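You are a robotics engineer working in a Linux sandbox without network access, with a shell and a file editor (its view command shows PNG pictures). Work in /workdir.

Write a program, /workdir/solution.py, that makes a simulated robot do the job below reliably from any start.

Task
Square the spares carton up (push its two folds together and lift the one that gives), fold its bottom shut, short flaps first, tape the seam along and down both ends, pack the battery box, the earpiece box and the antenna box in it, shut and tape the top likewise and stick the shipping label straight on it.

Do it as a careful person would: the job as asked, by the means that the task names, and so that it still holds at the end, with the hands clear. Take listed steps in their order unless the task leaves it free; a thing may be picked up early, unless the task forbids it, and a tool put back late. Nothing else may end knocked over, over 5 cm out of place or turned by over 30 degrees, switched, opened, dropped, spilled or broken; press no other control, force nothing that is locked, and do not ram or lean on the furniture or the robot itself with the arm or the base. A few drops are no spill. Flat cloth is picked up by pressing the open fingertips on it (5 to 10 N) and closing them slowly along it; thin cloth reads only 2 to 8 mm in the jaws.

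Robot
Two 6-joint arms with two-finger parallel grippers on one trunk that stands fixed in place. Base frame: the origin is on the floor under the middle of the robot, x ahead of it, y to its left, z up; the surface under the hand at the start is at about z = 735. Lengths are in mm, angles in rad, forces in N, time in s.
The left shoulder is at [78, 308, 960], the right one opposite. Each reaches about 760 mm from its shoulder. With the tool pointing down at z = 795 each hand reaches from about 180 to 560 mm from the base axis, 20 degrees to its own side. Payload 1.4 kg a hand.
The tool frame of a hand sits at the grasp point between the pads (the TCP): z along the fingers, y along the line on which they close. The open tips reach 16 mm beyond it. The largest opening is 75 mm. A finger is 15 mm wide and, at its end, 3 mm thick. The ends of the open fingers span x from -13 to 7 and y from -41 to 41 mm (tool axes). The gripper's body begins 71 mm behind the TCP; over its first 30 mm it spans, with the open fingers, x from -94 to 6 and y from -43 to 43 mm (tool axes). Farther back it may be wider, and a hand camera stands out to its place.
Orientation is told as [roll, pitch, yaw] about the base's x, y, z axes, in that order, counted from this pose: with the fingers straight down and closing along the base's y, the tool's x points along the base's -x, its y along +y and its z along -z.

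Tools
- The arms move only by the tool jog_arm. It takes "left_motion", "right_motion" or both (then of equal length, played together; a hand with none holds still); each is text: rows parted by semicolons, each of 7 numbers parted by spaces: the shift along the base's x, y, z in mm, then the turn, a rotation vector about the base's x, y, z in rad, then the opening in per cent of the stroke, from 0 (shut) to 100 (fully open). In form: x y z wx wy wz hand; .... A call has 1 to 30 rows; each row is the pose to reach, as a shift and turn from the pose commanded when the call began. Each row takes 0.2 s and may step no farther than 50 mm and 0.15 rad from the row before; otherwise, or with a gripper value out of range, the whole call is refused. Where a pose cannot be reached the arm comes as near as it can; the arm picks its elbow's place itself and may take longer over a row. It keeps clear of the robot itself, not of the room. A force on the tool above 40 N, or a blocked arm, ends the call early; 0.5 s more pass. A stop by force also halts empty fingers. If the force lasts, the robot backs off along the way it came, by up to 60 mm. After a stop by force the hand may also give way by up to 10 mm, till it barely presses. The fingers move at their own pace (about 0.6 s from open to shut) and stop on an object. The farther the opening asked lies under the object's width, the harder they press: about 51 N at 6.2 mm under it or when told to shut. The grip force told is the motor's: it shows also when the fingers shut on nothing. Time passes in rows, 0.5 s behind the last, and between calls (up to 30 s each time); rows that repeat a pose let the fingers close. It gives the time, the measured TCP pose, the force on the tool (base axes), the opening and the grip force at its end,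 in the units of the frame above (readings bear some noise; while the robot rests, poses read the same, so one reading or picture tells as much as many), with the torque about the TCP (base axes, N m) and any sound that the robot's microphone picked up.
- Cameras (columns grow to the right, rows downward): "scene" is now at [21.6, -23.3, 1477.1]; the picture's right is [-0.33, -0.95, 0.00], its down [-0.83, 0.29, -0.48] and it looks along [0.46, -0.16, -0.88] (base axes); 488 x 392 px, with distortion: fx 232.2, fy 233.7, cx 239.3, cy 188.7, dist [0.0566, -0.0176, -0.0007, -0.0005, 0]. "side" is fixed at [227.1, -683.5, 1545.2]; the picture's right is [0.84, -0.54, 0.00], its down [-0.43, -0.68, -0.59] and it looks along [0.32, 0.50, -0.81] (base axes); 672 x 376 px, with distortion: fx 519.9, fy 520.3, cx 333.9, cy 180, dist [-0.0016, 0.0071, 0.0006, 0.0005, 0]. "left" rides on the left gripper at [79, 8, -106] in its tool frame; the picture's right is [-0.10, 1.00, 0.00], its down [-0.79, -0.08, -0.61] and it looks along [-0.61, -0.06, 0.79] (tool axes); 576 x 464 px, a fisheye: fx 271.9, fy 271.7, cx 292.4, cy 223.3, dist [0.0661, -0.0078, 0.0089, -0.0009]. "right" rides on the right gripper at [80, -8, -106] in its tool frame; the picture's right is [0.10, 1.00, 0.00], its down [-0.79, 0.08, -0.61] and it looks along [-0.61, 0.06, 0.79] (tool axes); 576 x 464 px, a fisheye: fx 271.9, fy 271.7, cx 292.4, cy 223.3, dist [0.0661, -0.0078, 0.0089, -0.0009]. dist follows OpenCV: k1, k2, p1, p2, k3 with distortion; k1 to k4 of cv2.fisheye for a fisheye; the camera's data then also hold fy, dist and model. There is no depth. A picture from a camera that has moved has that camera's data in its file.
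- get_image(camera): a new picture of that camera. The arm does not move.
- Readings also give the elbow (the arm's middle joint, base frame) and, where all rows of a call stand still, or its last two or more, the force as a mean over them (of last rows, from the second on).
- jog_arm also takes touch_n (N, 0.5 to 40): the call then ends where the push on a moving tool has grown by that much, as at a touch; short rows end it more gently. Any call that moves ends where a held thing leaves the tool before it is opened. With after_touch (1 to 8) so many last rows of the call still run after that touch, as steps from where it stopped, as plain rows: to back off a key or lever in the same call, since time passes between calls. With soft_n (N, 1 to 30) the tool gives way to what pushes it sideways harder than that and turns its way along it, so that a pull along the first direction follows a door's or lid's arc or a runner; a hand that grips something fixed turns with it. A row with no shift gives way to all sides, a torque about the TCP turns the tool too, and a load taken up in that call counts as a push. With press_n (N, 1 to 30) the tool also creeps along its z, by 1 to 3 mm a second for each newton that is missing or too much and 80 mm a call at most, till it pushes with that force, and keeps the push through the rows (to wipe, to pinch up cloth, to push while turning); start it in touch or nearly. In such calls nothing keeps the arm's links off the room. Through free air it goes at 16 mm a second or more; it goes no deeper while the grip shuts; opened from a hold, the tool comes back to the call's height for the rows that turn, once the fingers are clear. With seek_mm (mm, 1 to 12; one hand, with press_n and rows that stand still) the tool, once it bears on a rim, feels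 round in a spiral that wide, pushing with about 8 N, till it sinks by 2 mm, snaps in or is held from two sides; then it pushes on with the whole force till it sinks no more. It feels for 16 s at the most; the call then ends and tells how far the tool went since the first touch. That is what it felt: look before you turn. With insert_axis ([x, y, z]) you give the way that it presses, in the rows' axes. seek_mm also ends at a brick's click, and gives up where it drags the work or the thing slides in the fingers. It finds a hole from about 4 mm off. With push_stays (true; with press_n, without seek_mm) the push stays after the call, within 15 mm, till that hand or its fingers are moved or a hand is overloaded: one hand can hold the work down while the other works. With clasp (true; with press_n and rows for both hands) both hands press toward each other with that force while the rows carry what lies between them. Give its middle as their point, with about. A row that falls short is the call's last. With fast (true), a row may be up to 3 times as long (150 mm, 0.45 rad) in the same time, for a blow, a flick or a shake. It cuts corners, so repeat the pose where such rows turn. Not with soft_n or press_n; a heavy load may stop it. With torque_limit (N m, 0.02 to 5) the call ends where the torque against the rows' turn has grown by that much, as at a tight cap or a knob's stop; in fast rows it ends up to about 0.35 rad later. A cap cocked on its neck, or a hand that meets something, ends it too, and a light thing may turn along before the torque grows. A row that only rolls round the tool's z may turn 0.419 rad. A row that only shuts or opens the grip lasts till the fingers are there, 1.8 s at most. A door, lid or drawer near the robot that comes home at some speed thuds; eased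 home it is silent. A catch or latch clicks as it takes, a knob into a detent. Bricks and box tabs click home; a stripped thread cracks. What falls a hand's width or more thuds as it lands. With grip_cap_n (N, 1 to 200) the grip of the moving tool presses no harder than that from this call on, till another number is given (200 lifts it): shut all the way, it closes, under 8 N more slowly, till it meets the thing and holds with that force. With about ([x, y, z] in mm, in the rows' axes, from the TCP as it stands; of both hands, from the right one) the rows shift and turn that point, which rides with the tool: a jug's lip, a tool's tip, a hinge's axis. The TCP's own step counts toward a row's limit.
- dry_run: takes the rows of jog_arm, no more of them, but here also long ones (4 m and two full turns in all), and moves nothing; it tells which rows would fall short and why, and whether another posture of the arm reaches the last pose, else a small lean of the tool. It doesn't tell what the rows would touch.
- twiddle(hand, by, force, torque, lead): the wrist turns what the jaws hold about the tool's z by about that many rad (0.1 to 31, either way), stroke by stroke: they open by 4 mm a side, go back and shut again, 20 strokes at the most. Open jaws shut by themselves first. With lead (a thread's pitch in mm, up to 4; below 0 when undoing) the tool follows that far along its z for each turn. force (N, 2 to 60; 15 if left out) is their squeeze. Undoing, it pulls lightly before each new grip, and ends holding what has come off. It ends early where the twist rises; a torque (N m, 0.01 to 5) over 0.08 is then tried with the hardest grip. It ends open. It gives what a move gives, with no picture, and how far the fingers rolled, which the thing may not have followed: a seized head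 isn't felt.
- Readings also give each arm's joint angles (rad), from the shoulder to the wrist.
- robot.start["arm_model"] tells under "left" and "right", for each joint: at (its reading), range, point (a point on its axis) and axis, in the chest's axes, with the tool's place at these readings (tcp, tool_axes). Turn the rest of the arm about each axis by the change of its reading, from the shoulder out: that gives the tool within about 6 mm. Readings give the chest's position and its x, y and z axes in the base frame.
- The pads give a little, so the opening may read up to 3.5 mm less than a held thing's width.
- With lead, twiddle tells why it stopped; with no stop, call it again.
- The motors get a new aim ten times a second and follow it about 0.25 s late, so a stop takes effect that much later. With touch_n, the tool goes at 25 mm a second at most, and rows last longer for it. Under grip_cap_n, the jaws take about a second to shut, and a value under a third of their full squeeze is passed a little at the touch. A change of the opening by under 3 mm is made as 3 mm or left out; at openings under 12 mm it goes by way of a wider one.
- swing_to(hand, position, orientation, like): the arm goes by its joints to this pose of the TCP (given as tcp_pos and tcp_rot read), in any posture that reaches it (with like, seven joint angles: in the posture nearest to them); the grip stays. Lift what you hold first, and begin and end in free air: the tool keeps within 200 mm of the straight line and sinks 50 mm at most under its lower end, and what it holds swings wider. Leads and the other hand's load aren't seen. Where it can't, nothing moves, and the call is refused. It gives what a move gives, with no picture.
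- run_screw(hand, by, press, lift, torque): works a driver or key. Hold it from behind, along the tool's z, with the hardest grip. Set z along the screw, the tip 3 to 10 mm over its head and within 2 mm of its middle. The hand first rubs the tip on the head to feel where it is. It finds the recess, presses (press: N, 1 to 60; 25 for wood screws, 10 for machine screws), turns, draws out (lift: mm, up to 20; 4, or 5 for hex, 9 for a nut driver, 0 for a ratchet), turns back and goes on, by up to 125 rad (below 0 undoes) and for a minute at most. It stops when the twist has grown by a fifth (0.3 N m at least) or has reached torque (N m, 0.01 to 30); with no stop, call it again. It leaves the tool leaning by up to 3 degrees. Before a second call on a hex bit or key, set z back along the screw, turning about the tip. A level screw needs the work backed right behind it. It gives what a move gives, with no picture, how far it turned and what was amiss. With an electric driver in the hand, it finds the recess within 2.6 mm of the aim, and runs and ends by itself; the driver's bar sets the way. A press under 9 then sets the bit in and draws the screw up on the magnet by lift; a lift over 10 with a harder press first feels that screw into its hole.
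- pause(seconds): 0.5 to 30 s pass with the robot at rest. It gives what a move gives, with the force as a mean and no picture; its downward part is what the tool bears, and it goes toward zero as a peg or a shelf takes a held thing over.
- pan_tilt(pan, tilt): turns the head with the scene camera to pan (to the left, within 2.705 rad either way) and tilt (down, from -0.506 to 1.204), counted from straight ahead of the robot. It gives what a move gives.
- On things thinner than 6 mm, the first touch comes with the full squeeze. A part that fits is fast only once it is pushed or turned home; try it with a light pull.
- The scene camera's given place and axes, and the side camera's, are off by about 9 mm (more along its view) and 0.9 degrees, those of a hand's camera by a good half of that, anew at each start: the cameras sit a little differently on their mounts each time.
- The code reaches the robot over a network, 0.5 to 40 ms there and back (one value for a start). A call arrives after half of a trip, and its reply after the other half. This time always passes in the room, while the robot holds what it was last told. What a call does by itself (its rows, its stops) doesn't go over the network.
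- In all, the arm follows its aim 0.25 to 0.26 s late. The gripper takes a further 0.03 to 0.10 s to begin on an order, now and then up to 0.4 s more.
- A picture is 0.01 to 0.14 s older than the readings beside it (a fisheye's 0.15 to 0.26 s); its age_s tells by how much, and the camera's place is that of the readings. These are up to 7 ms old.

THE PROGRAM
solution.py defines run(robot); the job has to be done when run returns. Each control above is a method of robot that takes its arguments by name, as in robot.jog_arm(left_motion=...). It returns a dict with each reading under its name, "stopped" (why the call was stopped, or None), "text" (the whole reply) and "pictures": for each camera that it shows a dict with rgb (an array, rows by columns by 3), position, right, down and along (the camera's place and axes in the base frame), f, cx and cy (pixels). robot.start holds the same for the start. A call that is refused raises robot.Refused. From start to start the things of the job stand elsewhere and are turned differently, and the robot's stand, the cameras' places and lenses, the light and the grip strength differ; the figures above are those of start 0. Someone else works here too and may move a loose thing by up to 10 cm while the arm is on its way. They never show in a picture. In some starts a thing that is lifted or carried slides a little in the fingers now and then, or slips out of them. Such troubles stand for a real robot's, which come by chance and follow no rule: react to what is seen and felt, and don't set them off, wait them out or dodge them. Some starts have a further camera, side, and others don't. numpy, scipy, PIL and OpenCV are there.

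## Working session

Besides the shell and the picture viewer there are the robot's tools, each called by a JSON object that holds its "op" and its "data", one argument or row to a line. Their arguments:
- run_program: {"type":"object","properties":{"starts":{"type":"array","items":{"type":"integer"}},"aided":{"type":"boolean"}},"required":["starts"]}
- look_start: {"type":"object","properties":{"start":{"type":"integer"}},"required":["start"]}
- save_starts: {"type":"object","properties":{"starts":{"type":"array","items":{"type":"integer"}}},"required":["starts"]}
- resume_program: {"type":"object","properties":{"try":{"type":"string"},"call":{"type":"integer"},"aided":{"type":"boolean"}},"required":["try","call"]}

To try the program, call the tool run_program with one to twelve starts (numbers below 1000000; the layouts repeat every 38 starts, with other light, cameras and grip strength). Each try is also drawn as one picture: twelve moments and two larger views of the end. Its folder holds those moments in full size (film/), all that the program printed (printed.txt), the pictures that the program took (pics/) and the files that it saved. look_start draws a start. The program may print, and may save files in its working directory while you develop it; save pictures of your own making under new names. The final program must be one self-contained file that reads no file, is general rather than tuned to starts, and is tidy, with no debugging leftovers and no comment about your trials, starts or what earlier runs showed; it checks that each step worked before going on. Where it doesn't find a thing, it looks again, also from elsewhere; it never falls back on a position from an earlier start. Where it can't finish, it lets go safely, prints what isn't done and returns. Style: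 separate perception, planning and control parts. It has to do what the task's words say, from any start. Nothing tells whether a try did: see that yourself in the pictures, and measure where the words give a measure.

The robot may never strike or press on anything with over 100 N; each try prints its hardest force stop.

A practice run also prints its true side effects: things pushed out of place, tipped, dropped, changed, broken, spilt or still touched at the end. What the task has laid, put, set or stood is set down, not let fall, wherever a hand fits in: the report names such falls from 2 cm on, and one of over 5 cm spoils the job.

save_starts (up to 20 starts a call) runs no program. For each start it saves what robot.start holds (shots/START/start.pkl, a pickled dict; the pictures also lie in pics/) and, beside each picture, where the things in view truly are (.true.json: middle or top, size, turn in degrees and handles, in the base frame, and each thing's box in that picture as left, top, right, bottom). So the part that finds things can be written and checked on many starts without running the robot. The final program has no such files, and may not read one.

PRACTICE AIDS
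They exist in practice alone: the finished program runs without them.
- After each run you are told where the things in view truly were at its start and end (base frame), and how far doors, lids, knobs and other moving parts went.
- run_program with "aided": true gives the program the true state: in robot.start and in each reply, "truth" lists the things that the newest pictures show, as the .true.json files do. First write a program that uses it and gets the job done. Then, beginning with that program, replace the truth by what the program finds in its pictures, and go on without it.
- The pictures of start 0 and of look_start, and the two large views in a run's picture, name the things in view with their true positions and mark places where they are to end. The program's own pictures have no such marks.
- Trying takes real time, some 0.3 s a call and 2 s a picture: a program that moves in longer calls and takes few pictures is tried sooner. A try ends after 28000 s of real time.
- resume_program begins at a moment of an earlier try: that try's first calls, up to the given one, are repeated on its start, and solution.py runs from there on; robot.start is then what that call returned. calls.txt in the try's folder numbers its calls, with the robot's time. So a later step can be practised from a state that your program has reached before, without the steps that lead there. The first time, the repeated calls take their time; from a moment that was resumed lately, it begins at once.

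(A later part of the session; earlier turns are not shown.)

```bash
cd /workdir; cat src/geometry.py src/control.py src/eyes.py
```

```text
"""Squares a flat carton up, tapes its bottom, packs three boxes, tapes the top and sticks the label on.

Lengths are in mm and forces in N. Angles are in degrees, but for those of the joints, which are in rad.
The parts: geometry, the things of the job, perception, planning, control, and the steps of the job.
"""
import re
from contextlib import suppress
from dataclasses import dataclass, replace
from itertools import combinations, permutations, product

import cv2
import numpy as np
from scipy.optimize import least_squares
from scipy.spatial.transform import Rotation

# ======================================================================================================================
# Geometry
# ======================================================================================================================

EX, EY, EZ = np.eye(3)
ZERO = np.zeros(3)
DOWN = np.diag([-1.0, 1.0, -1.0])                       # tool axes with the fingers straight down
AHEAD = np.array([[0, 0, 1.0], [0, 1, 0], [-1, 0, 0]])  # tool axes with all joints at zero
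HANDS = ('left', 'right')
OTHER = {'left': 'right', 'right': 'left'}
ARM_FOOT = {'left': np.array([60.0, 300.0, 960.0]), 'right': np.array([60.0, -300.0, 960.0])}
LOWEST = np.array([-2.58, -1.535, -1.535, -1.535, -1.535, -2.059])
HIGHEST = np.array([2.58, 2.059, 1.483, 1.535, 1.535, 2.059])
UPPER_ARM, FOREARM, FOREARM_BEND = 264.0, np.hypot(245, 60), np.arctan2(60, 245)
TIP = 16.0                                              # from the TCP to the fingertips
STROKE = 0.75                                           # mm of opening for one per cent


class Failed(Exception):
    """A step could not be done; the text says what was amiss."""


@dataclass(frozen=True)
class Flaw:
    """How an arm differs from what its motors read: by an angle in each joint, and by a shift as a whole."""
    angles: np.ndarray
    shift: np.ndarray


FLAWS = dict.fromkeys(HANDS, Flaw(np.zeros(6), ZERO))   # as far as they have been measured


def vec(*numbers):
    return np.array(numbers, float)


def norm(v):
    return np.linalg.norm(v, axis=-1)


def unit(v):
    return v / norm(v)[..., None]


def sin(angle):
    return np.sin(np.radians(angle))


def cos(angle):
    return np.cos(np.radians(angle))


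def ramp(value, low, high):
    return np.clip((value - low) / (high - low), 0, 1)


def heading(v):
    return np.degrees(np.arctan2(v[1], v[0]))


def wrapped(angle, period=360):
    return (angle + period / 2) % period - period / 2


def spin(axis, radians):
    """Rotation matrices about a coordinate axis, for one angle or an array of them."""
    c, s = np.cos(radians), np.sin(radians)
    R = np.zeros(np.shape(radians) + (3, 3))
    i, j = (axis + 1) % 3, (axis + 2) % 3
    R[..., axis, axis], R[..., i, i], R[..., j, j], R[..., j, i], R[..., i, j] = 1, c, c, s, -s
    return R


def rx(angle):
    return spin(0, np.radians(angle))


def ry(angle):
    return spin(1, np.radians(angle))


def rz(angle):
    return spin(2, np.radians(angle))


def from_rotvec(v):
    return Rotation.from_rotvec(v).as_matrix()


def rotvec(R):
    return Rotation.from_matrix(R).as_rotvec()


def frame(z, x):
    """Axes with this z, and with their x as near to this x as can be."""
    z = unit(z)
    x = unit(x - z * (x @ z))
    return np.column_stack([x, np.cross(z, x), z])


def attitude(tilt, toward, roll=0.0):
    """Tool axes: the fingers tilted from straight down toward a heading, then rolled about themselves."""
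    return rz(toward) @ ry(-np.asarray(tilt)) @ DOWN @ rz(roll)


def grid(*choices):
    """One column for each list of choices, with a row for each of their combinations."""
    return np.array(list(product(*choices)), float).T


def between(a, b, share):
    """The pose a share of the way from pose a to pose b."""
    return a[0] + (b[0] - a[0]) * share, from_rotvec(rotvec(b[1] @ a[1].T) * share) @ a[1]


def outline(faces, count=10):
    """Points on the edges of faces."""
    share = np.linspace(0, 1, count, endpoint=False)[:, None, None, None]
    return (faces * (1 - share) + np.roll(faces, -1, 1) * share).reshape(-1, 3)


def links(hand, joints):
    """Shoulder, elbow, start of the forearm, wrist, wrist hub and TCP, and the tool's axes, for joints (..., 6)."""
    R = spin(2, joints[..., 0])
    shoulder = ARM_FOOT[hand] + FLAWS[hand].shift + R @ vec(20, 0, 0)
    R = R @ spin(1, joints[..., 1])
    elbow = shoulder + R @ vec(0, 0, UPPER_ARM)
    R = R @ spin(1, joints[..., 2])
    fore, wrist = elbow + R @ vec(40, 0, 55), elbow + R @ vec(245, 0, 60)
    R = R @ spin(1, joints[..., 3])
    hub = wrist + R @ vec(74, 0, 0)
    R = R @ spin(2, -joints[..., 4]) @ spin(0, joints[..., 5])
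    return shoulder, elbow, fore, wrist, hub, hub + R @ vec(166.3, 0, -44), R @ AHEAD


def tool_pose(hand, joints):
    return links(hand, joints)[5:]


def solve(hand, p, R):
    """The joints for tool poses (..., 3), (..., 3, 3), and their least margin to a limit: below 0 is out of reach."""
    hub = p - 166.3 * R[..., 2] - 44 * R[..., 0] - ARM_FOOT[hand] - FLAWS[hand].shift
    swing = np.arctan2(hub[..., 1], hub[..., 0])
    M = spin(2, -swing) @ R @ AHEAD.T
    pitch = np.arctan2(-M[..., 2, 0], M[..., 0, 0])
    out, up = np.hypot(hub[..., 0], hub[..., 1]) - 20 - 74 * np.cos(pitch), hub[..., 2] + 74 * np.sin(pitch)
    span = np.hypot(out, up)
    bend = np.arccos(np.clip((span ** 2 - UPPER_ARM ** 2 - FOREARM ** 2) / (2 * UPPER_ARM * FOREARM), -1, 1))
    shoulder = np.arctan2(out, up) - np.arctan2(FOREARM * np.sin(bend), UPPER_ARM + FOREARM * np.cos(bend))
    elbow = bend - np.pi / 2 + FOREARM_BEND
    joints = np.stack([swing, shoulder, elbow, pitch - shoulder - elbow, -np.arcsin(np.clip(M[..., 1, 0], -1, 1)),
                       np.arctan2(-M[..., 1, 2], M[..., 1, 1])], -1)
    motors = joints - FLAWS[hand].angles
    margin = np.minimum(motors - LOWEST, HIGHEST - motors).min(-1)
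    return joints, np.minimum(margin, (UPPER_ARM + FOREARM - 8 - span) / 100)


def true_joints(hand, p, R):
    """Where the joints really are when this tool pose is read."""
    return solve(hand, p + FLAWS[hand].shift, R)[0] + FLAWS[hand].angles


def jacobian(hand, joints):
    """6 x 6: the TCP's shift and turn for a unit turn of each joint."""
    shoulder, elbow, _, wrist, hub, p, R = links(hand, joints)
    pitch_axis = spin(2, joints[0]) @ EY
    axes = [EZ, pitch_axis, pitch_axis, pitch_axis, np.cross(pitch_axis, unit(hub - wrist)), R[:, 2]]
    at = [ARM_FOOT[hand] + FLAWS[hand].shift, shoulder, elbow, wrist, hub, hub]
    return np.column_stack([np.r_[np.cross(axis, p - point), axis] for axis, point in zip(axes, at)])


class Block:
    """A box in the room: its middle, its axes and its half sizes."""

    def __init__(self, middle, R, half):
        self.middle, self.R, self.half = np.array(middle, float), R, np.array(half, float)

    def gap(self, points):
        d = np.abs((points - self.middle) @ self.R) - self.half
        return norm(np.maximum(d, 0)) + np.minimum(d.max(-1), 0)

    def grown(self, by):
        """The block with its upright sides set farther out."""
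        return Block(self.middle, self.R, self.half + (by, by, 0))

    def faces(self):
        """The six faces, each as four corners."""
        square = vec((-1, -1), (1, -1), (1, 1), (-1, 1))
        unit_faces = np.array([np.insert(square, axis, side, 1) for axis in range(3) for side in (-1, 1)])
        return self.middle + (unit_faces * self.half) @ self.R.T


class Balls:
    """A body in the room, covered by balls."""

    def __init__(self, middles, radii):
        self.middles, self.radii = middles.reshape(-1, 3), np.broadcast_to(radii, middles.shape[:-1]).ravel()

    def gap(self, points):
        squares = (points ** 2).sum(-1)[..., None] - 2 * points @ self.middles.T + (self.middles ** 2).sum(-1)
        return (np.sqrt(np.maximum(squares, 0)) - self.radii).min(-1)


PLATFORM = Block((-32, 0, 593), np.eye(3), (200, 390, 300))
MAST = Block((0, 0, 1250), np.eye(3), (50, 50, 350))
HAND_BALLS = vec((-44, 0, -200, 42), (-44, 0, -150, 42), (-66, 0, -92, 42), (-26, 0, -92, 42),
                 (79, 0, -106, 20), (35, 0, -125, 14))
FINGER_BALLS = vec((-3, 2, 9, 8), (-8, 5, -8, 13), (-18, 9, -32, 20), (-34, 12, -58, 26))
ARM_RADII = vec(40, 40, 40, 40, 37, 37, 37, 37, 40)


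def tool_balls(grip, held=None):
    """Balls (x, y, z, radius in tool axes) that cover the hand at this opening, and what it holds."""
    finger = FINGER_BALLS + vec(0, grip * STROKE / 2, 0, 0)
    return np.vstack([HAND_BALLS, finger, finger * vec(1, -1, 1, 1)] + ([] if held is None else [held]))


def arm_balls(hand, joints, tool):
    """The middles (..., n, 3) and radii (n) of balls that cover an arm, from the shoulder out, and its tool."""
    shoulder, elbow, fore, wrist, _, p, R = links(hand, joints)
    arm = [shoulder + (elbow - shoulder) * share for share in (0.3, 0.55, 0.8, 1)]
    arm += [fore + (wrist - fore) * share for share in (0, 0.25, 0.5, 0.75, 1)]
    middles = np.concatenate([np.stack(arm, -2), p[..., None, :] + tool[:, :3] @ np.swapaxes(R, -1, -2)], -2)
    return middles, np.r_[ARM_RADII, tool[:, 3]]
from planning import *

# ======================================================================================================================
# Control
# ======================================================================================================================

STIFFNESS = 1000 * vec(80, 80, 80, 10, 10, 10)          # of the joints, in N mm for one rad
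RESTS = {'left': (vec(330, 380, 1000), vec(200, 560, 1000)), 'right': (vec(300, -540, 1000), vec(130, -640, 1000))}


class Load:
    """In tool axes: the point that a hand pushes with, and the balance point, weight and balls of what it holds."""

    def __init__(self, point=ZERO, balance=ZERO, weight=0.0, balls=None):
        self.point, self.balance, self.weight, self.balls = point, balance, weight, balls

    def wrench(self, R, push):
        lift = self.weight * EZ
        return np.r_[push + lift, np.cross(R @ self.point, push) + np.cross(R @ self.balance, lift)]


class Arms:
    """Moves the arms. Their joints are springs, so a hand exerts a force by being sent beyond where it is to be."""

    def __init__(self, robot):
        self.robot, self.state = robot, robot.start
        self.things, self.sounds, self.unsure = {}, '', set(HANDS)
        self.sent, self.aims, self.loads = {}, {}, dict.fromkeys(HANDS, Load())
        for hand in HANDS:
            self.accept(hand, min(100.0, self.width(hand) / STROKE))

    def accept(self, hand, grip):
        """Takes the place where a hand is for the place where it was sent."""
        self.sent[hand], self.aims[hand] = self.reading(hand), Aim(*self.pose(hand), grip, ZERO)

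    def reading(self, hand):
        turn = Rotation.from_euler('xyz', self.state[hand + '_tcp_rot']).as_matrix()
        return vec(*self.state[hand + '_tcp_pos']), turn @ DOWN

    def pose(self, hand):
        return tool_pose(hand, self.joints(hand))

    def point(self, hand, in_tool=TIP * EZ):
        p, R = self.pose(hand)
        return p + R @ in_tool

    def joints(self, hand):
        return true_joints(hand, *self.reading(hand))

    def width(self, hand):
        return self.state[hand + '_width']

    def force(self, hand):
        """What the hand exerts, by how far its joints are bent."""
        joints, R, load = self.joints(hand), self.pose(hand)[1], self.loads[hand]
        levers = jacobian(hand, joints).T
        torques = STIFFNESS * (true_joints(hand, *self.sent[hand]) - joints) - levers @ load.wrench(R, ZERO)
        levers = levers[:, :3] + np.cross(levers[:, 3:], R @ load.point)
        trust = vec(1, 1, 1, 6, 6, 6)
        return np.linalg.lstsq(levers * trust[:, None], torques * trust, rcond=None)[0]

    def tool(self, hand, grip=None):
        return tool_balls(self.width(hand) / STROKE if grip is None else grip, self.loads[hand].balls)

    def balls(self, hands, extra):
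        covers = [arm_balls(hand, self.joints(hand), self.tool(hand)) for hand in hands]
        middles, radii = (np.concatenate(part) for part in zip(*covers))
        return Balls(middles, radii + extra * np.where(radii > 30, 1.5, 1))

    def obstacles(self, *without):
        return [block for name, thing in self.things.items() if name not in without for block in thing.blocks()]

    def command(self, hand, aim):
        """The pose to send for an aim."""
        joints, margin = solve(hand, aim.p, aim.R)
        if margin < -0.02:
            raise Failed(f'the {hand} hand cannot reach {aim.p.round()}')
        joints = joints + jacobian(hand, joints).T @ self.loads[hand].wrench(aim.R, aim.push) / STIFFNESS
        motors = np.clip(joints - FLAWS[hand].angles, LOWEST + vec(0, 0, 0.25, 0, 0, 0) + 0.01, HIGHEST - 0.01)
        p, R = tool_pose(hand, motors)
        return p - FLAWS[hand].shift, R

    def call(self, control, **arguments):
        try:
            self.state = getattr(self.robot, control)(**arguments)
        except self.robot.Refused as refusal:
            raise Failed(f'{control} was refused: {refusal}') from refusal
        self.sounds += f" {self.state.get('heard', '')}"

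    def pause(self, seconds):
        self.call('pause', seconds=seconds)

    def play(self, aims, **options):
        """Plays lists of aims of equal length, one list for a hand."""
        rows, last = [], self.sent
        for now in zip(*aims.values()):
            goals = {hand: self.command(hand, aim) for hand, aim in zip(aims, now)}
            parts = 1 + int(max(max(norm(p - last[hand][0]) / 48, norm(rotvec(R @ last[hand][1].T)) / 0.145)
                                for hand, (p, R) in goals.items()))
            rows += [{hand: (between(last[hand], goals[hand], part / parts), aim) for hand, aim in zip(aims, now)}
                     for part in range(1, parts + 1)]
            last = goals
        while rows:
            rows = rows[self.send(rows[:30], options):]

    def send(self, rows, options):
        """Plays rows and tells how many are done with. A hold that is lost on the way is for the caller to check."""
        def text(hand, pose, aim):
            p, R = self.sent[hand]
            return ' '.join(f'{number:.4f}' for number in (*pose[0] - p, *rotvec(pose[1] @ R.T), aim.grip))

        motions = {hand + '_motion': '; '.join(text(hand, *row[hand]) for row in rows) for hand in rows[0]}
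        self.call('jog_arm', **motions, **options)
        trouble = self.state['stopped'] or next((key for key in self.state if 'out of reach' in key), None)
        if not trouble:
            for hand, (pose, aim) in rows[-1].items():
                self.sent[hand], self.aims[hand] = pose, aim
            return len(rows)
        number = re.search(r'row (\d+)', trouble)
        done = int(number[1]) if number else 1
        for hand, (_, aim) in rows[done - 1].items():
            self.accept(hand, aim.grip)
            self.unsure.add(hand)
        if 'left the tool' not in trouble:
            raise Failed(f'a move ended early: {trouble}')
        return max(done - 1, 1)

    def go(self, step=25.0, turn=0.1, rise=4.0, cap=None, **hands):
        """Straight moves through aims, for one hand or both in step. step, turn, rise: mm, rad and N for a row."""
        ways = {hand: [way] if isinstance(way, Aim) else list(way) for hand, way in hands.items()}
        rows = {hand: [self.aims[hand]] for hand in ways}
        for i in range(max(map(len, ways.values()))):
            legs = {hand: (rows[hand][-1], way[min(i, len(way) - 1)].after(rows[hand][-1])) for hand, way in ways.items()}
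            count = 1 + int(0.999 * max(max(norm(b.p - a.p) / step, norm(rotvec(b.R @ a.R.T)) / turn,
                                            norm(b.push - a.push) / rise) for a, b in legs.values()))
            for hand, (a, b) in legs.items():
                rows[hand] += [Aim(*between((a.p, a.R), (b.p, b.R), share), b.grip, a.push + (b.push - a.push) * share)
                               for share in np.arange(1, count + 1) / count]
        self.play({hand: aims[1:] for hand, aims in rows.items()}, **({'grip_cap_n': cap} if cap else {}))

    def jaws(self, hand, *grips, cap=None):
        self.go(cap=cap, **{hand: [Aim(grip=grip) for grip in grips]})

    def travel(self, hand, goal, step=45.0, turn=0.14):
        """Takes a hand through free air to an aim, round what stands in the way."""
        last = self.aims[hand]
        goal = replace(goal.after(last), push=ZERO)
        self.command(hand, goal)
        way = route(hand, solve(hand, last.p, last.R)[0], solve(hand, goal.p, goal.R)[0],
                    self.tool(hand, max(last.grip, goal.grip)), self.obstacles() + [self.balls([OTHER[hand]], 15)])
        if way is None:
            raise Failed(f'the {hand} arm has no free way to {goal.p.round()}')
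        fine = np.vstack([np.linspace(a, b, 60) for a, b in zip(way, way[1:])])
        p, R = tool_pose(hand, fine)
        lengths = np.maximum(norm(np.diff(p, axis=0)) / step, norm(np.diff(R.reshape(-1, 9), axis=0)) / 1.414 / turn)
        passed = np.r_[0, np.cumsum(lengths)]
        marks = np.linspace(0, passed[-1], int(passed[-1]) + 2)[1:]
        joints = np.column_stack([np.interp(marks, passed, angles) for angles in fine.T])
        self.play({hand: [Aim(*tool_pose(hand, row), goal.grip, ZERO) for row in joints]})

    def rest(self, hands=HANDS, wide=False):
        """Takes the hands out of the head camera's view, the one with more room first."""
        def room_of(hand):
            return clearance(hand, self.joints(hand), self.tool(hand), self.obstacles())

        for hand in sorted(hands, key=room_of, reverse=True):
            goal = Aim(RESTS[hand][wide], attitude(20, 0))
            if norm(self.aims[hand].p - goal.p) > 1:
                self.travel(hand, goal)
            if hand in self.unsure:
                p, R = self.command(hand, self.aims[hand])
                self.call('swing_to', hand=hand, position=p.tolist(), like=list(self.state[hand + '_joint angles']),
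                          orientation=Rotation.from_matrix(R @ DOWN).as_euler('xyz').tolist())
                self.sent[hand] = p, R
                self.unsure.remove(hand)

    def let_go(self, hand):
        """Ends a hand's push, opens it unless it is shut, and draws it back and up as far as it can reach."""
        self.loads[hand] = Load()
        if min(norm(self.aims[hand].p - rest) for rest in RESTS[hand]) < 10:
            return
        grip = np.clip(self.width(hand) / STROKE + 15, 60, 100) if self.width(hand) > 1 else 0
        self.go(**{hand: [Aim(push=ZERO), *[Aim(grip=grip)] * 3]})
        for choices in (((45, 10), (30, 0)), ((15, 60), (15, 30))):
            aim = self.aims[hand]
            goals = [aim.p - back * aim.R[:, 2] + up * EZ for back, up in choices]
            goals = [p for p in goals if ease(hand, p[None, None], aim.R[None, None], self.tool(hand), [])[0] > 0]
            if goals:
                self.go(step=15, **{hand: Aim(goals[0])})
from perception import *
from control import *

# ======================================================================================================================
# Looking
# ======================================================================================================================

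GAZES = ((-0.08, 1.15), (-0.4, 1.05), (0.25, 1.1))      # the head's pan and tilt, in rad


class Eyes:
    """Takes pictures and looks for things in them, from other poses if need be."""

    def __init__(self, robot, arms):
        self.robot, self.arms, self.gaze = robot, arms, None
        self.mounts, self.doubted = {}, {}

    def picture(self, gaze=GAZES[0]):
        if gaze != self.gaze:
            self.arms.call('pan_tilt', pan=gaze[0], tilt=gaze[1])
            self.gaze = gaze
        data = self.robot.get_image(camera='scene')['pictures']['scene']
        return Picture(data, self.arms.balls(HANDS, 13), self.mounts.get('scene'))

    def hand_picture(self, hand):
        p, R = self.arms.pose(hand)
        data = carried(self.robot.get_image(camera=hand)['pictures'][hand], self.arms.reading(hand), (p, R))
        fingers = self.arms.tool(hand)[len(HAND_BALLS):]
        return Picture(data, Balls(p + fingers[:, :3] @ R.T, fingers[:, 3]), self.mounts.get(hand))

    def search(self, finder, hands=HANDS):
        """What the finder makes of a picture, with these hands out of the way; None if no view shows it."""
        for wide in (False, True)[:1 + bool(hands)]:
            self.arms.rest(hands, wide)
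            for gaze in GAZES:
                found = finder(self.picture(gaze))
                if found is not None:
                    return found
        return None

    def find(self, name, finder, hands=HANDS):
        """Searches for a thing, and notes it for the arms to keep clear of."""
        thing = self.search(finder, hands)
        if thing is None:
            raise Failed(f'the {name} was not found')
        self.arms.things[name] = thing
        return thing

    def calibrate_head(self):
        self.arms.rest()
        mounts = [mount for mount in (find_mount(self.picture(gaze)) for gaze in GAZES[::-1]) if mount]
        if mounts:
            shifts, turns = zip(*mounts)
            self.mounts['scene'] = np.mean(shifts, 0), Rotation.from_matrix(turns).mean().as_matrix()

    def calibrate_arm(self, hand, see_flat):
        """Measures how an arm differs from its readings, by views of the flat carton from its hand."""
        arms, flat, views = self.arms, see_flat(), []
        for aim in viewing_aims(hand, flat, arms.obstacles() + [arms.balls([OTHER[hand]], 15)]):
            with suppress(Failed):
                arms.travel(hand, aim)
                views.append((self.hand_picture(hand), arms.reading(hand)))
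        if not see_flat().near(flat, 5, 1.5):
            raise Failed('the carton was moved')
        found = fit_arm(hand, views, flat) if views else None
        if found is None:
            raise Failed(f'the {hand} arm could not be measured')
        FLAWS[hand], self.mounts[hand] = found
        arms.aims[hand] = Aim(*arms.pose(hand)).after(arms.aims[hand])

    def confirm(self, name, hand=None):
        """With a hand about to take it: makes sure that nobody has moved a thing, unless a new look has shown that."""
        thing, doubted = self.arms.things[name], self.doubted.pop(name, None)
        if doubted and doubted.near(thing, 15, 10):
            return
        if has_moved(self.hand_picture(hand) if hand else self.picture(), thing, self.arms.things['table']):
            self.doubted[name] = thing
            raise Failed(f'the {name} is not where it was')
```

```bash
cd /workdir; cat src/things.py; sed -n 1,330p src/planning.py
```

```text
from geometry import *

# ======================================================================================================================
# The things of the job
# ======================================================================================================================

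TABLE = 735.0
HALF_LONG, HALF_WIDE, FLAP = 123.5, 88.5, 85.0          # the carton's outside
RIM_BOTTOM_UP, RIM_UPRIGHT = 920.0, 836.0               # height of the upper flaps' creases
SIDES = {'left': -EX, 'right': EX, 'front': -EY, 'back': EY}
SHORT_FLAPS, LONG_FLAPS = ('right', 'left'), ('back', 'front')
BOX_SIZES = {'battery box': (90, 52, 28), 'earpiece box': (70, 50, 32), 'antenna box': (120, 34, 26)}
LABEL_LONG, LABEL_WIDE, FEEDER_TOP = 114.0, 76.0, 810.0


def sheet(corner, one_way, other_way):
    return np.array([corner, corner + one_way, corner + one_way + other_way, corner + other_way])


@dataclass(frozen=True)
class Placed:
    """A thing's place on the table. Its own axes are a (along it), b (across it) and z."""
    x: float
    y: float
    yaw: float

    @property
    def xy(self):
        return vec(self.x, self.y)

    @property
    def R(self):
        return rz(self.yaw)

    @property
    def a(self):
        return self.R[:, 0]

    @property
    def b(self):
        return self.R[:, 1]

    @property
    def origin(self):
        return vec(self.x, self.y, TABLE)

    def at(self, along, across=0.0, up=0.0):
        return self.world(vec(along, across, up))

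    def world(self, points):
        return self.origin + points @ self.R.T

    def local(self, points):
        return (points - self.origin) @ self.R

    def put(self, spot):
        return replace(self, x=spot.x, y=spot.y, yaw=spot.yaw)

    def shifted(self, shift):
        return replace(self, x=self.x + shift[0], y=self.y + shift[1])

    def toward(self, spot, share):
        x, y = self.xy + (spot.xy - self.xy) * share
        return replace(self, x=x, y=y, yaw=self.yaw + wrapped(spot.yaw - self.yaw) * share)

    def near(self, spot, distance, angle):
        return norm(self.xy - spot.xy) < distance and abs(wrapped(self.yaw - spot.yaw)) < angle

    def block(self, middle, half):
        return Block(self.at(*middle), self.R, half)

    def faces(self):
        return np.concatenate([block.faces() for block in self.blocks()])


@dataclass(frozen=True)
class Table(Placed):
    """The table, placed by its front left corner."""

    def faces(self):
        return self.world(sheet(ZERO, 300 * EX, -800 * EY))[None]

    def blocks(self):
        return [self.block((450, -900, -35), (450, 900, 35))]

    def inside(self, points):
        """How far points lie from the front and left edges."""
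        local = self.local(points)
        return np.minimum(local[..., 0], -local[..., 1])


@dataclass(frozen=True)
class Leaflet(Placed):
    """The leaflet, placed by the middle of its foot; it leans back along a."""

    def faces(self):
        return self.world(sheet(-210 * EY, 420 * EY, vec(67, 0, 132)))[None]

    def blocks(self):
        return [Block(self.at(93, 0, 120), self.R @ ry(27), (30, 210, 150))]


@dataclass(frozen=True)
class Feeder(Placed):
    """The label feeder, placed by the middle of the label that it offers at its end toward -a."""

    def blocks(self):
        return [self.block((26, 0, 37.5), (59, 60, 37.5))]


@dataclass(frozen=True)
class Label(Placed):
    z: float = FEEDER_TOP

    def faces(self):
        corner = vec(-LABEL_LONG / 2, -LABEL_WIDE / 2, self.z - TABLE)
        return self.world(sheet(corner, LABEL_LONG * EX, LABEL_WIDE * EY))[None]

    def blocks(self):
        return [self.block((0, 0, self.z - TABLE), (LABEL_LONG / 2, LABEL_WIDE / 2, 1))]


@dataclass(frozen=True)
class Box(Placed):
    name: str = ''
    floor: float = TABLE

    @property
    def size(self):
        return vec(*BOX_SIZES[self.name])

    def blocks(self):
        return [self.block((0, 0, self.floor - TABLE + self.size[2] / 2), self.size / 2)]


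@dataclass(frozen=True)
class Gun(Placed):
    """The tape gun, lying on its side; a points from the handle to the roller and b to the roll and the blade."""
    MIDDLE = 29.0
    ROLL, ROLLER, HANDLE = vec(31, 7.5, 0), vec(140, -49.5, 0), vec(-93, -17, 0)
    GRIP, BALANCE, WEIGHT = vec(-54, -17, -4), vec(33, -5, 0), 5.4
    BALLS = vec((31, 7.5, 0, 58), (140, -49.5, 15, 14), (140, -49.5, -15, 14), (120, -35, 15, 18), (120, -35, -15, 18),
                (92, -25, 0, 30), (-90, -17, 0, 18), (-115, -17, 0, 18), (-140, -17, 0, 18))

    @property
    def origin(self):
        return vec(self.x, self.y, TABLE + self.MIDDLE)

    def blocks(self):
        return [self.block(self.HANDLE, (60, 11, 16)), self.block(self.ROLL, (50, 50, self.MIDDLE)),
                self.block((112, -35, 0), (42, 28, self.MIDDLE))]

    def faces(self):
        """The handle and the roll."""
        rim = self.ROLL + 24 * EZ + 55 * rz(np.arange(14) * 30.0)[:, :, 0]
        top = [[self.ROLL + 24 * EZ, *rim[i:i + 3]] for i in range(0, 12, 2)]
        side = [sheet(rim[i], rim[i + 1] - rim[i], -48 * EZ) for i in range(12)]
        return np.concatenate([self.blocks()[0].faces(), self.world(np.array(top + side))])


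@dataclass(frozen=True)
class Tube(Placed):
    """The carton as it lies, placed by the middle of the long wall on the table; its top flaps point along b.

    Its short walls lean toward a and rise by the angle: that is 2 when it is flat and 90 when it is square.
    """
    angle: float = 2.0
    HALF_FLOOR, WALL, HALF_DEEP = 120.0, 170.0, 136.0

    def section(self):
        """The corners of its outside, from the fold at -a round by the table."""
        rise = vec(cos(self.angle), 0, sin(self.angle)) * self.WALL + vec(0, 0, 7)
        foot = vec(self.HALF_FLOOR + 3 * sin(self.angle), 0, 0)
        return np.array([-foot, foot, foot + rise, -foot + rise])

    def faces(self):
        corners = self.section() - self.HALF_DEEP * EY
        sides = np.roll(corners, -1, 0) - corners
        return self.world(np.array([sheet(c, side, 2 * self.HALF_DEEP * EY) for c, side in zip(corners, sides)]))

    def blocks(self):
        low, high = self.section().min(0), self.section().max(0)
        return [self.block((low + high) / 2, (high - low) / 2 + self.HALF_DEEP * EY)]


@dataclass(frozen=True)
class Carton(Placed):
    """The carton as it stands, placed by the middle of its rim, with the angles of its upper flaps.

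    A flap stands up at 0 and lies flat at 90. The skew turns the short walls out of square.
    """
    rim: float = RIM_BOTTOM_UP
    skew: float = 0.0
    left: float = 0.0
    right: float = 0.0
    front: float = 0.0
    back: float = 0.0

    @property
    def origin(self):
        return vec(self.x, self.y, self.rim)

    @property
    def play(self):
        """About how far it may be out of square: a taped bottom or folded flaps hold it."""
        return 4.0 if self.rim == RIM_BOTTOM_UP and self.left + self.right < 120 else 0.5

    def crease(self, side):
        """The middle of a flap's crease, axes there (outward, along it, up), and its half length."""
        short = side in SHORT_FLAPS
        outward = self.R @ rz(self.skew * short) @ SIDES[side]
        reach = self.R @ rz(self.skew * (not short)) @ SIDES[side] * ((HALF_LONG if short else HALF_WIDE) - 2)
        middle = self.origin + reach + (-2 if short else 2) * EZ
        return middle, frame(EZ, outward), HALF_WIDE if short else HALF_LONG

    def wall(self, side):
        middle, R, half = self.crease(side)
        height = middle[2] - TABLE
        return Block(middle - height / 2 * EZ, R, (2, half, height / 2))

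    def flap(self, side):
        middle, R, half = self.crease(side)
        R = R @ ry(-getattr(self, side))
        return Block(middle + R[:, 2] * FLAP / 2, R, (2, half - 4, FLAP / 2))

    def blocks(self, without=()):
        return [part(side) for side in SIDES if side not in without for part in (self.wall, self.flap)]

    def body(self):
        """The carton up to its rim, as one block."""
        height = self.rim + 4 - TABLE
        return self.block((0, 0, 4 - height / 2), (HALF_LONG, HALF_WIDE, height / 2))

    def faces(self):
        return np.array([block.faces()[1] for block in self.blocks()] + [self.body().faces()[4]])

    def shut(self):
        return replace(self, left=90, right=90, front=90, back=90)
from things import *

# ======================================================================================================================
# Planning: ways for the arms
# ======================================================================================================================

SHUT_HAND = tool_balls(0)
TOWARD_MIDDLE = {'left': 1, 'right': -1}                # along the carton's a


@dataclass(frozen=True)
class Aim:
    """Where a hand is to be, its opening and the force that it is to exert there. What is left out stays."""
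    p: np.ndarray = None
    R: np.ndarray = None
    grip: float = None
    push: np.ndarray = None

    def after(self, last):
        return replace(last, **{name: value for name, value in vars(self).items() if value is not None})


def tip_aim(tip, R, grip=None, push=None):
    return Aim(tip - TIP * R[:, 2], R, grip, push)


@dataclass(frozen=True)
class Way:
    """Poses for a hand, one after another, and how well they suit its arm: 1 is roomy, below 0 impossible."""
    hand: str
    score: float
    p: np.ndarray
    R: np.ndarray

    def aim(self, index, grip=None, push=None):
        return Aim(self.p[index], self.R[index], grip, push)

    def tip(self, index):
        return self.p[index] + TIP * self.R[index][:, 2]

    def balls(self, tool, extra=0.0):
        middles, radii = arm_balls(self.hand, solve(self.hand, self.p, self.R)[0], tool)
        return Balls(middles, radii + extra)


def clearance(hand, joints, tool, obstacles):
    """The least distance from an arm to the obstacles and to the robot itself."""
    middles, radii = arm_balls(hand, joints, tool)
    gaps = [(obstacle.gap(middles) - radii).min(-1) for obstacle in [*obstacles, MAST]]
    gaps.append((PLATFORM.gap(middles[..., 4:, :]) - radii[4:] - 5).min(-1))
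    gaps.append((norm(middles[..., :3, None, :] - middles[..., None, 10:, :]) - 40 - radii[10:]).min((-1, -2)))
    gaps.append((norm(middles[..., 9:, :] - ARM_FOOT[hand]) - 60 - radii[9:]).min(-1))
    return np.min(gaps, 0)


def ease(hand, p, R, tool, obstacles):
    """The scores of n ways of m poses each (p: n, m, 3; R: n, m, 3, 3)."""
    joints, margin = solve(hand, p, R)
    score = np.minimum(margin.min(-1) / 0.4, 1.5)
    score[np.abs(np.diff(joints, axis=1)).max((1, 2), initial=0) > 1.6] = -1
    good = score > 0
    if good.any():
        room = np.minimum(clearance(hand, joints[good], tool, obstacles).min(-1) / 30, 1.5)
        score[good] = np.minimum(score[good], room) + 0.1 * np.maximum(score[good], room) * (room > 0)
    return score


def room_ease(hand, p, R, tool, obstacles):
    """The scores of the same ways by the room that these balls of the tool have, with no regard to the arm."""
    middles = p[..., None, :] + tool[:, :3] @ np.swapaxes(R, -1, -2)
    return np.min([(obstacle.gap(middles) - tool[:, 3]).min((1, 2)) for obstacle in obstacles], 0) / 30


def best_way(hand, p, R, tool, obstacles, limit=np.inf, liking=0.0):
    """The best of n ways. limit caps their scores, and liking is added to them for the choice."""
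    R = np.broadcast_to(R, p.shape + (3,))
    scores = np.minimum(ease(hand, p, R, tool, obstacles), limit)
    best = np.argmax(scores + liking * (scores > 0.1))
    return Way(hand, scores[best], p[best], R[best])


def tip_way(hand, tips, R, tool, obstacles, **options):
    return best_way(hand, tips - TIP * R[..., 2], R, tool, obstacles, **options)


def gliding_way(hand, p, R, obstacles, limit=np.inf):
    """Takes one of n poses at each of m stations (p: m, n, 3), so that the arm has room and the hand turns little."""
    stations, R = np.arange(len(p)), np.broadcast_to(R, p.shape + (3,))
    scores = ease(hand, p.reshape(-1, 1, 3), R.reshape(-1, 1, 3, 3), SHUT_HAND, obstacles).reshape(p.shape[:2])
    scores = np.minimum(scores, limit)
    kept = stations[:, None], np.argsort(-scores)[:, :250]
    scores, p, R = scores[kept], p[kept], R[kept]
    rolls, costs = solve(hand, p, R)[0][..., 5], np.exp(np.minimum(-scores / 0.2, 12))
    total, came_from = costs[0], []
    for i in stations[1:]:
        turning = 3 - R[i - 1].reshape(-1, 9) @ R[i].reshape(-1, 9).T
        options = total[:, None] + 2 * turning + 9 * (np.abs(rolls[i - 1][:, None] - rolls[i]) > 1.5)
        came_from.append(options.argmin(0))
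        total = options.min(0) + costs[i]
    picks = [total.argmin()]
    for before in reversed(came_from):
        picks.insert(0, before[picks[0]])
    return Way(hand, scores[stations, picks].min(), p[stations, picks], R[stations, picks])


def route(hand, start, goal, tool, obstacles, margin=25.0):
    """Joint angles along a short way that keeps clear, or None. Near its ends it may be as close as they are."""
    random, ends = np.random.default_rng(0), np.array([start, goal])
    end_gaps, end_places = clearance(hand, ends, tool, obstacles) - 3, tool_pose(hand, ends)[0]
    low, high = LOWEST + vec(0.1, 0.1, 0.6, 0.1, 0.2, 0.1), HIGHEST - vec(0.1, 0.1, 0.1, 0.1, 0.2, 0.1)

    def rate(ways, steps):
        share = np.linspace(0, 1, steps)[:, None]
        joints = (ways[:, :-1, None] * (1 - share) + ways[:, 1:, None] * share).reshape(len(ways), -1, 6)
        places = tool_pose(hand, joints)[0]
        wanted = np.minimum(margin, (end_gaps + 0.25 * norm(places[..., None, :] - end_places)).min(-1))
        lack = np.maximum(wanted - clearance(hand, joints, tool, obstacles), 0).max(-1)
        return lack, (norm(np.diff(places, axis=1)) + 150 * norm(np.diff(joints, axis=1))).sum(-1) + 300 * lack

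    way = np.linspace(start, goal, 5)
    lack = rate(way[None], 12)[0][0]
    if lack == 0:
        return ends
    for spread in (0.5, 0.5, 0.35, 0.25, 0.15, 0.1, 0.06, 0.6, 0.6, 0.4, 0.4, 0.25, 0.15, 0.1, 0.05):
        noise = 0.6 * random.normal(size=(99, 1, 6)) + 0.5 * random.normal(size=(99, 3, 6))
        ways = np.repeat(way[None], 100, 0)
        ways[1:, 1:-1] = np.clip(way[1:-1] + spread * noise * vec(0.6, 0.7, 0.7, 1, 1, 1), low, high)
        lacks, costs = rate(ways, 8)
        way, lack = ways[costs.argmin()], lacks[costs.argmin()]
        if lack < 2 and spread < 0.07:
            break
    return way if lack < 0.5 * margin else None


def viewing_aims(hand, flat, obstacles, count=10):
    """Poses over the work, as unlike as can be, from which a hand's camera sees the flat carton."""
    random, side = np.random.default_rng(0), TOWARD_MIDDLE[hand]
    R = attitude(*random.uniform((0, -80 - 30 * side, -180), (70, 80 - 30 * side, 180), (6000, 3)).T)
    p = random.uniform((330, -350 + 130 * side, 840), (560, 50 + 130 * side, 1040), (6000, 3)) - TIP * R[..., 2]
    rays = unit(outline(flat.blocks()[0].faces()[5:], 4) - (p + R @ vec(79, 0, -106))[:, None]) @ R
    shown = ((rays @ vec(-0.5, 0, 0.87) > 0.66) & (rays @ vec(0.6, 0, 0.8) > 0)).mean(1)
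    good = (ease(hand, p[:, None], R[:, None], tool_balls(100), obstacles) > 0.8) * shown
    kept = np.argsort(-good)[:min(150, np.count_nonzero(good))]
    joints, picks = solve(hand, p[kept], R[kept])[0] * vec(2, 2, 2, 1, 1, 0.7), [0]
    while len(picks) < count:
        picks.append(norm(joints[:, None] - joints[picks]).min(1).argmax())
    return [Aim(p[kept[i]], R[kept[i]], 100) for i in sorted(picks, key=lambda i: joints[i, 5])]


# ----------------------------------------------------------------------------------------------------------------------
# Moving things on the table


def lowered(obstacles, depth):
    """The obstacles, sunk a little so that fingertips may come down to the table."""
    return [Block(o.middle - depth * EZ, o.R, o.half) if isinstance(o, Block) else o for o in obstacles]


def pressing_way(hand, points, obstacles):
    """A shut hand comes down on the first point, steeply enough to grip, passes the others and rises."""
    tips = np.vstack([points[0] + 35 * EZ, points, points[-1] + 35 * EZ])
    R = attitude(*grid(range(0, 41, 10), range(0, 360, 20), range(0, 360, 45)))
    return gliding_way(hand, tips[:, None] - TIP * R[..., 2], R, lowered(obstacles, 12))


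def dragging_ways(thing, goal, points, obstacles):
    """Both hands bear on points of a thing (in its own axes) and take it to the goal."""
    ways = {}
    for hand in HANDS:
        passed = np.array([thing.toward(goal, share).world(points[hand]) for share in np.linspace(0, 1, 5)])
        ways[hand] = pressing_way(hand, passed, obstacles)
        obstacles = obstacles + [replace(ways[hand], p=ways[hand].p[1:-1:2], R=ways[hand].R[1:-1:2]).balls(SHUT_HAND, 20)]
    return ways


def box_dragging_way(box, goal, obstacles):
    return pressing_way('left', np.linspace(box.origin, goal.origin, 3) + box.size[2] * EZ, obstacles)


def flat_dragging_ways(flat, goal, obstacles):
    middle, leftward = vec(Tube.WALL / 2, 0, 11), EY @ flat.toward(goal, 0.5).R
    spread = leftward * min(150, 105 / max(abs(leftward[1]), 0.1))
    return dragging_ways(flat, goal, {'left': middle + spread, 'right': middle - spread}, obstacles)


def shut_dragging_ways(carton, goal, obstacles):
    return dragging_ways(carton, goal, {'left': vec(-85, 45, 4), 'right': vec(70, -45, 4)}, obstacles)


def towing_way(carton, goal, obstacles):
    """The left hand pinches the upright back flap and takes the carton along by it."""
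    along, tilt = grid((-85, -70, -55, -40), (45, 55, 65))
    held = np.c_[along, np.full_like(along, HALF_WIDE - 2), np.full_like(along, 66)]
    stations = [(carton.toward(goal, share), up) for share, up in ((0, 45), (0, 0), (0.5, 0), (1, 0), (1, 45))]
    p = np.stack([there.world(held) + up * EZ for there, up in stations], 1)
    R = np.stack([there.R @ attitude(tilt, 0) for there, _ in stations], 1)
    return best_way('left', p, R, tool_balls(60), obstacles, liking=-np.abs(along + 70) / 60 - np.abs(tilt - 55) / 30)


# ----------------------------------------------------------------------------------------------------------------------
# Squaring the carton up and standing it on its top flaps

RAISING = (  # the wall's angle, the push between the hands, how far the tip lags under the fold, the hand's lean
    (2, 28, 3, 0), (4, 28, 3, 0), (7, 28, 3, 0), (11, 28, 3, 0), (22, 14, 8, 0), (32, 8, 10, 0), (45, 5, 14, 0.1),
    (60, 3, 18, 0.2), (75, 2, 20, 0.3), (90, 2, 20, 0.3))
TIPPING = (  # the tilt of the carton, that of the pinched flap, the share of the way, the height, the lifting force
    (0, -20, 0, 0, 0), (10, -12, 0.1, 0, 0.5), (25, -8, 0.35, 2, 0.5), (40, -6, 0.6, 5, 0.7), (55, -5, 0.85, 8, 1),
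    (65, -4, 1, 8, 1), (65, -3, 1, 0, 0), (73, -2, 1, 0, 0), (81, -1, 1, 0, -0.3), (89, -1, 1, 0, -0.5))


def backing_aim(tube, out, up, lean=0.7, push=None):
    """The left fingertips at the fold that stays on the table; they slant so as to meet the lower layer."""
    return tip_aim(tube.at(-Tube.HALF_FLOOR - out, 0, up), rz(10) @ frame(lean * tube.a - EZ, -tube.b), 0, push)


def raising_aim(tube, angle, out, lag, lean=0.0, push=None):
    """The right fingertips at the fold that rises; they stand so as to meet the upper layer."""
    tip = tube.at(Tube.HALF_FLOOR + Tube.WALL * cos(angle) + out, 0, 2 + Tube.WALL * sin(angle) - lag)
    fingers = (0.08 - 1.25 * lean) * tube.a + (0.05 + angle / 360) * tube.b - EZ
    return tip_aim(tip, frame(fingers, -tube.b), 0, push)


def overfolding_aim(tube, angle, force=0.0, down=0.0):
    """The right fingertips on the outside of the raised wall."""
    along, outward = cos(angle) * tube.a + sin(angle) * EZ, sin(angle) * tube.a - cos(angle) * EZ
    tip = tube.at(Tube.HALF_FLOOR) + 150 * along + 4 * outward
    return tip_aim(tip, frame(0.3 * tube.b - 0.35 * tube.a - EZ, -tube.b), 0, -force * outward - down * EZ)


def way_through(hand, aims, tool, obstacles):
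    return best_way(hand, np.array([[a.p for a in aims]]), np.array([[a.R for a in aims]]), tool, obstacles)


def squaring_ways(tube, obstacles):
    left = [backing_aim(tube, 25, 60), backing_aim(tube, 25, 2), backing_aim(tube, 3, 3, 1.5)]
    right = [raising_aim(tube, 0, 25, -60), raising_aim(tube, 0, 25, 0), raising_aim(tube, 45, 8, 14, 0.1),
             raising_aim(tube, 90, 10, 20, 0.3), overfolding_aim(tube, 133)]
    return [way_through(hand, aims, SHUT_HAND, lowered(obstacles, 20)) for hand, aims in zip(HANDS, (left, right))]


def tube_nudging_way(tube, obstacles):
    """The fingertips push the near end of the right side, which turns the carton's bottom toward the left hand."""
    return pressing_way('right', tube.world(grid((150, 118, 85), [-100], [40]).T),
                        obstacles + tube.shifted(-62 * tube.a).blocks())


def tipping_frames(tube, goal):
    """For each row of TIPPING, the tube's lower far edge, about which it tips, and its axes."""
    start, end = tube.at(0, 133), vec(goal.x, goal.y, TABLE) - 89 * goal.b
    return [(start + (end - start) * share + up * EZ, tube.toward(goal, share).R @ rx(-tilt))
            for tilt, _, share, up, _ in TIPPING]


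def tipping_way(tube, goal, obstacles):
    """The left hand pinches the upper bottom flap: before it, on it, through TIPPING, and clear above it."""
    along, turn, roll = grid(range(-90, 41, 20), range(-80, 61, 10), (0, 180))
    held = rz(turn) @ frame(EY, -EX) @ rz(roll)
    hinge = np.c_[along, np.full_like(along, -181), np.full_like(along, 176)]
    frames = tipping_frames(tube, goal)
    p = [edge + (hinge + rx(row[1]) @ vec(0, -66, 0)) @ axes.T for (edge, axes), row in zip(frames, TIPPING)]
    R = [axes @ rx(row[1]) @ held for (_, axes), row in zip(frames, TIPPING)]
    on = frames[0][0] + (hinge - 66 * EY) @ tube.R.T
    clear = np.minimum(42 / cos(turn), (along + 140) / np.maximum(-sin(turn), 0.1))[:, None] + 10
    p = np.stack([on - clear * (tube.R @ held)[..., 2] + 8 * EZ, on, *p, p[-1] - clear * R[-1][..., 2] + 10 * EZ], 1)
    R = np.stack([R[0], R[0], *R, R[-1]], 1)
    limit = room_ease('left', p[:, 1:2], R[:, 1:2], HAND_BALLS, replace(tube, angle=90).blocks()) + 0.3
    return best_way('left', p, R, tool_balls(10), obstacles, np.minimum(limit, 0.7), -np.abs(along + 20) / 300)


# ----------------------------------------------------------------------------------------------------------------------
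# Folding flaps

SHORT_FOLD = vec(0, 0, 12, 25, 38, 52, 67, 76, 84, 95, 110, 128, 145, 160)
ON_TIPS = 7                                             # from this station on, the fingertips bear on the flap
LONG_FOLD = vec(0, 0, 10, 20, 32, 45, 57, 70, 82, 92)


def folding_way(hand, carton, side, angles, turned, choices, obstacles, liking=0.0):
    """Shut fingers lie across a flap's edge from inside and bear it down; then they turn and go on with their tips.

    choices: rows of the place along the crease, the first and last tilt, and the first and last heading from outward.
    """
    middle, axes, _ = carton.crease(side)
    outward, crease = axes[:, 0], axes[:, 1]
    place, tilt0, tilt1, off0, off1 = choices[:, :, None]
    R = attitude(tilt0 + (tilt1 - tilt0) * turned, heading(outward) + off0 + (off1 - off0) * turned)
    along, outside = (ry(-angles) @ EZ) @ axes.T, (ry(-angles) @ EX) @ axes.T
    slant = R[..., 2] @ crease
    over = np.clip((R[..., 2] * outside).sum(-1) / np.sqrt(1 - slant ** 2), 0, 1)[..., None]
    place = place + 23 * slant[:, :1] / np.sqrt(1 - slant[:, :1] ** 2)
    tips = middle + 2 * EZ + place[..., None] * crease + (FLAP - 23 * np.sqrt(1 - over ** 2)) * along + (23 * over + 6) * outside
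    tips[:, 0] += 25 * EZ
    return tip_way(hand, tips, R, SHUT_HAND, obstacles, liking=liking)


def short_folding_way(carton, side, obstacles):
    place, tilt0, tilt1, off, kept = grid((-20, 0, 20), (66, 70), (20, 30), range(-20, 21, 10), (0, 0.5, 1))
    deep = replace(carton, **{other: 130 for other in SHORT_FLAPS if getattr(carton, other) > 45})
    return folding_way('right', carton, side, SHORT_FOLD, np.interp(SHORT_FOLD, (67, 76, 110), (0, 0.66, 1)),
                       np.array([place, tilt0, tilt1, off, off * kept]), obstacles + deep.blocks(without=[side]),
                       tilt0 / 10 - np.abs(off) / 100)


def long_folding_way(carton, side, obstacles):
    choices = grid((-85, -65, -45, -25), (66, 70, 74, 78), (30, 40, 50), (30, 40, 50, 60), (0, 0.5, 1))
    steep = np.tan(np.radians(choices[1])) * sin(choices[3]) > np.tan(np.radians(58))
    place, tilt0, tilt1, off, kept = choices[:, steep]
    sign = -SIDES[side][1]
    parts = lowered([carton.body()], 14) + ([carton.flap('front')] if side == 'back' else [])
    return folding_way('left', carton, side, LONG_FOLD, ramp(LONG_FOLD, 50, 90),
                       np.array([sign * place, tilt0, tilt1, sign * (90 - off), sign * (90 - off * kept)]), obstacles + parts)


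# ----------------------------------------------------------------------------------------------------------------------
# Taping

ROLLER_RADIUS = 13.0
TAPING = (  # the roller's place along the seam and above the rim, and the gun's lean
    (175, -48, 12), (137, -48, 14), (137, 0, 18), (116, 22, 20), (50, 17, 35), (-30, 17, 38),
    (-85, 17, 42), (-150, 20, 42), (-150, -8, 43), (-150, -48, 44), (-137, -48, 31), (-180, 50, 35))
TAPING_GRASP = attitude(18, 0, 180)                     # tool axes in the gun's axes


def gun_balls(grasp, grip=Gun.GRIP):
    return np.c_[(Gun.BALLS[:, :3] - grip) @ grasp, Gun.BALLS[:, 3]]


def gun_way(gun, obstacles):
    """Over the gun's handle and on it, in the grasp for taping."""
    grip = gun.world(Gun.GRIP)
```

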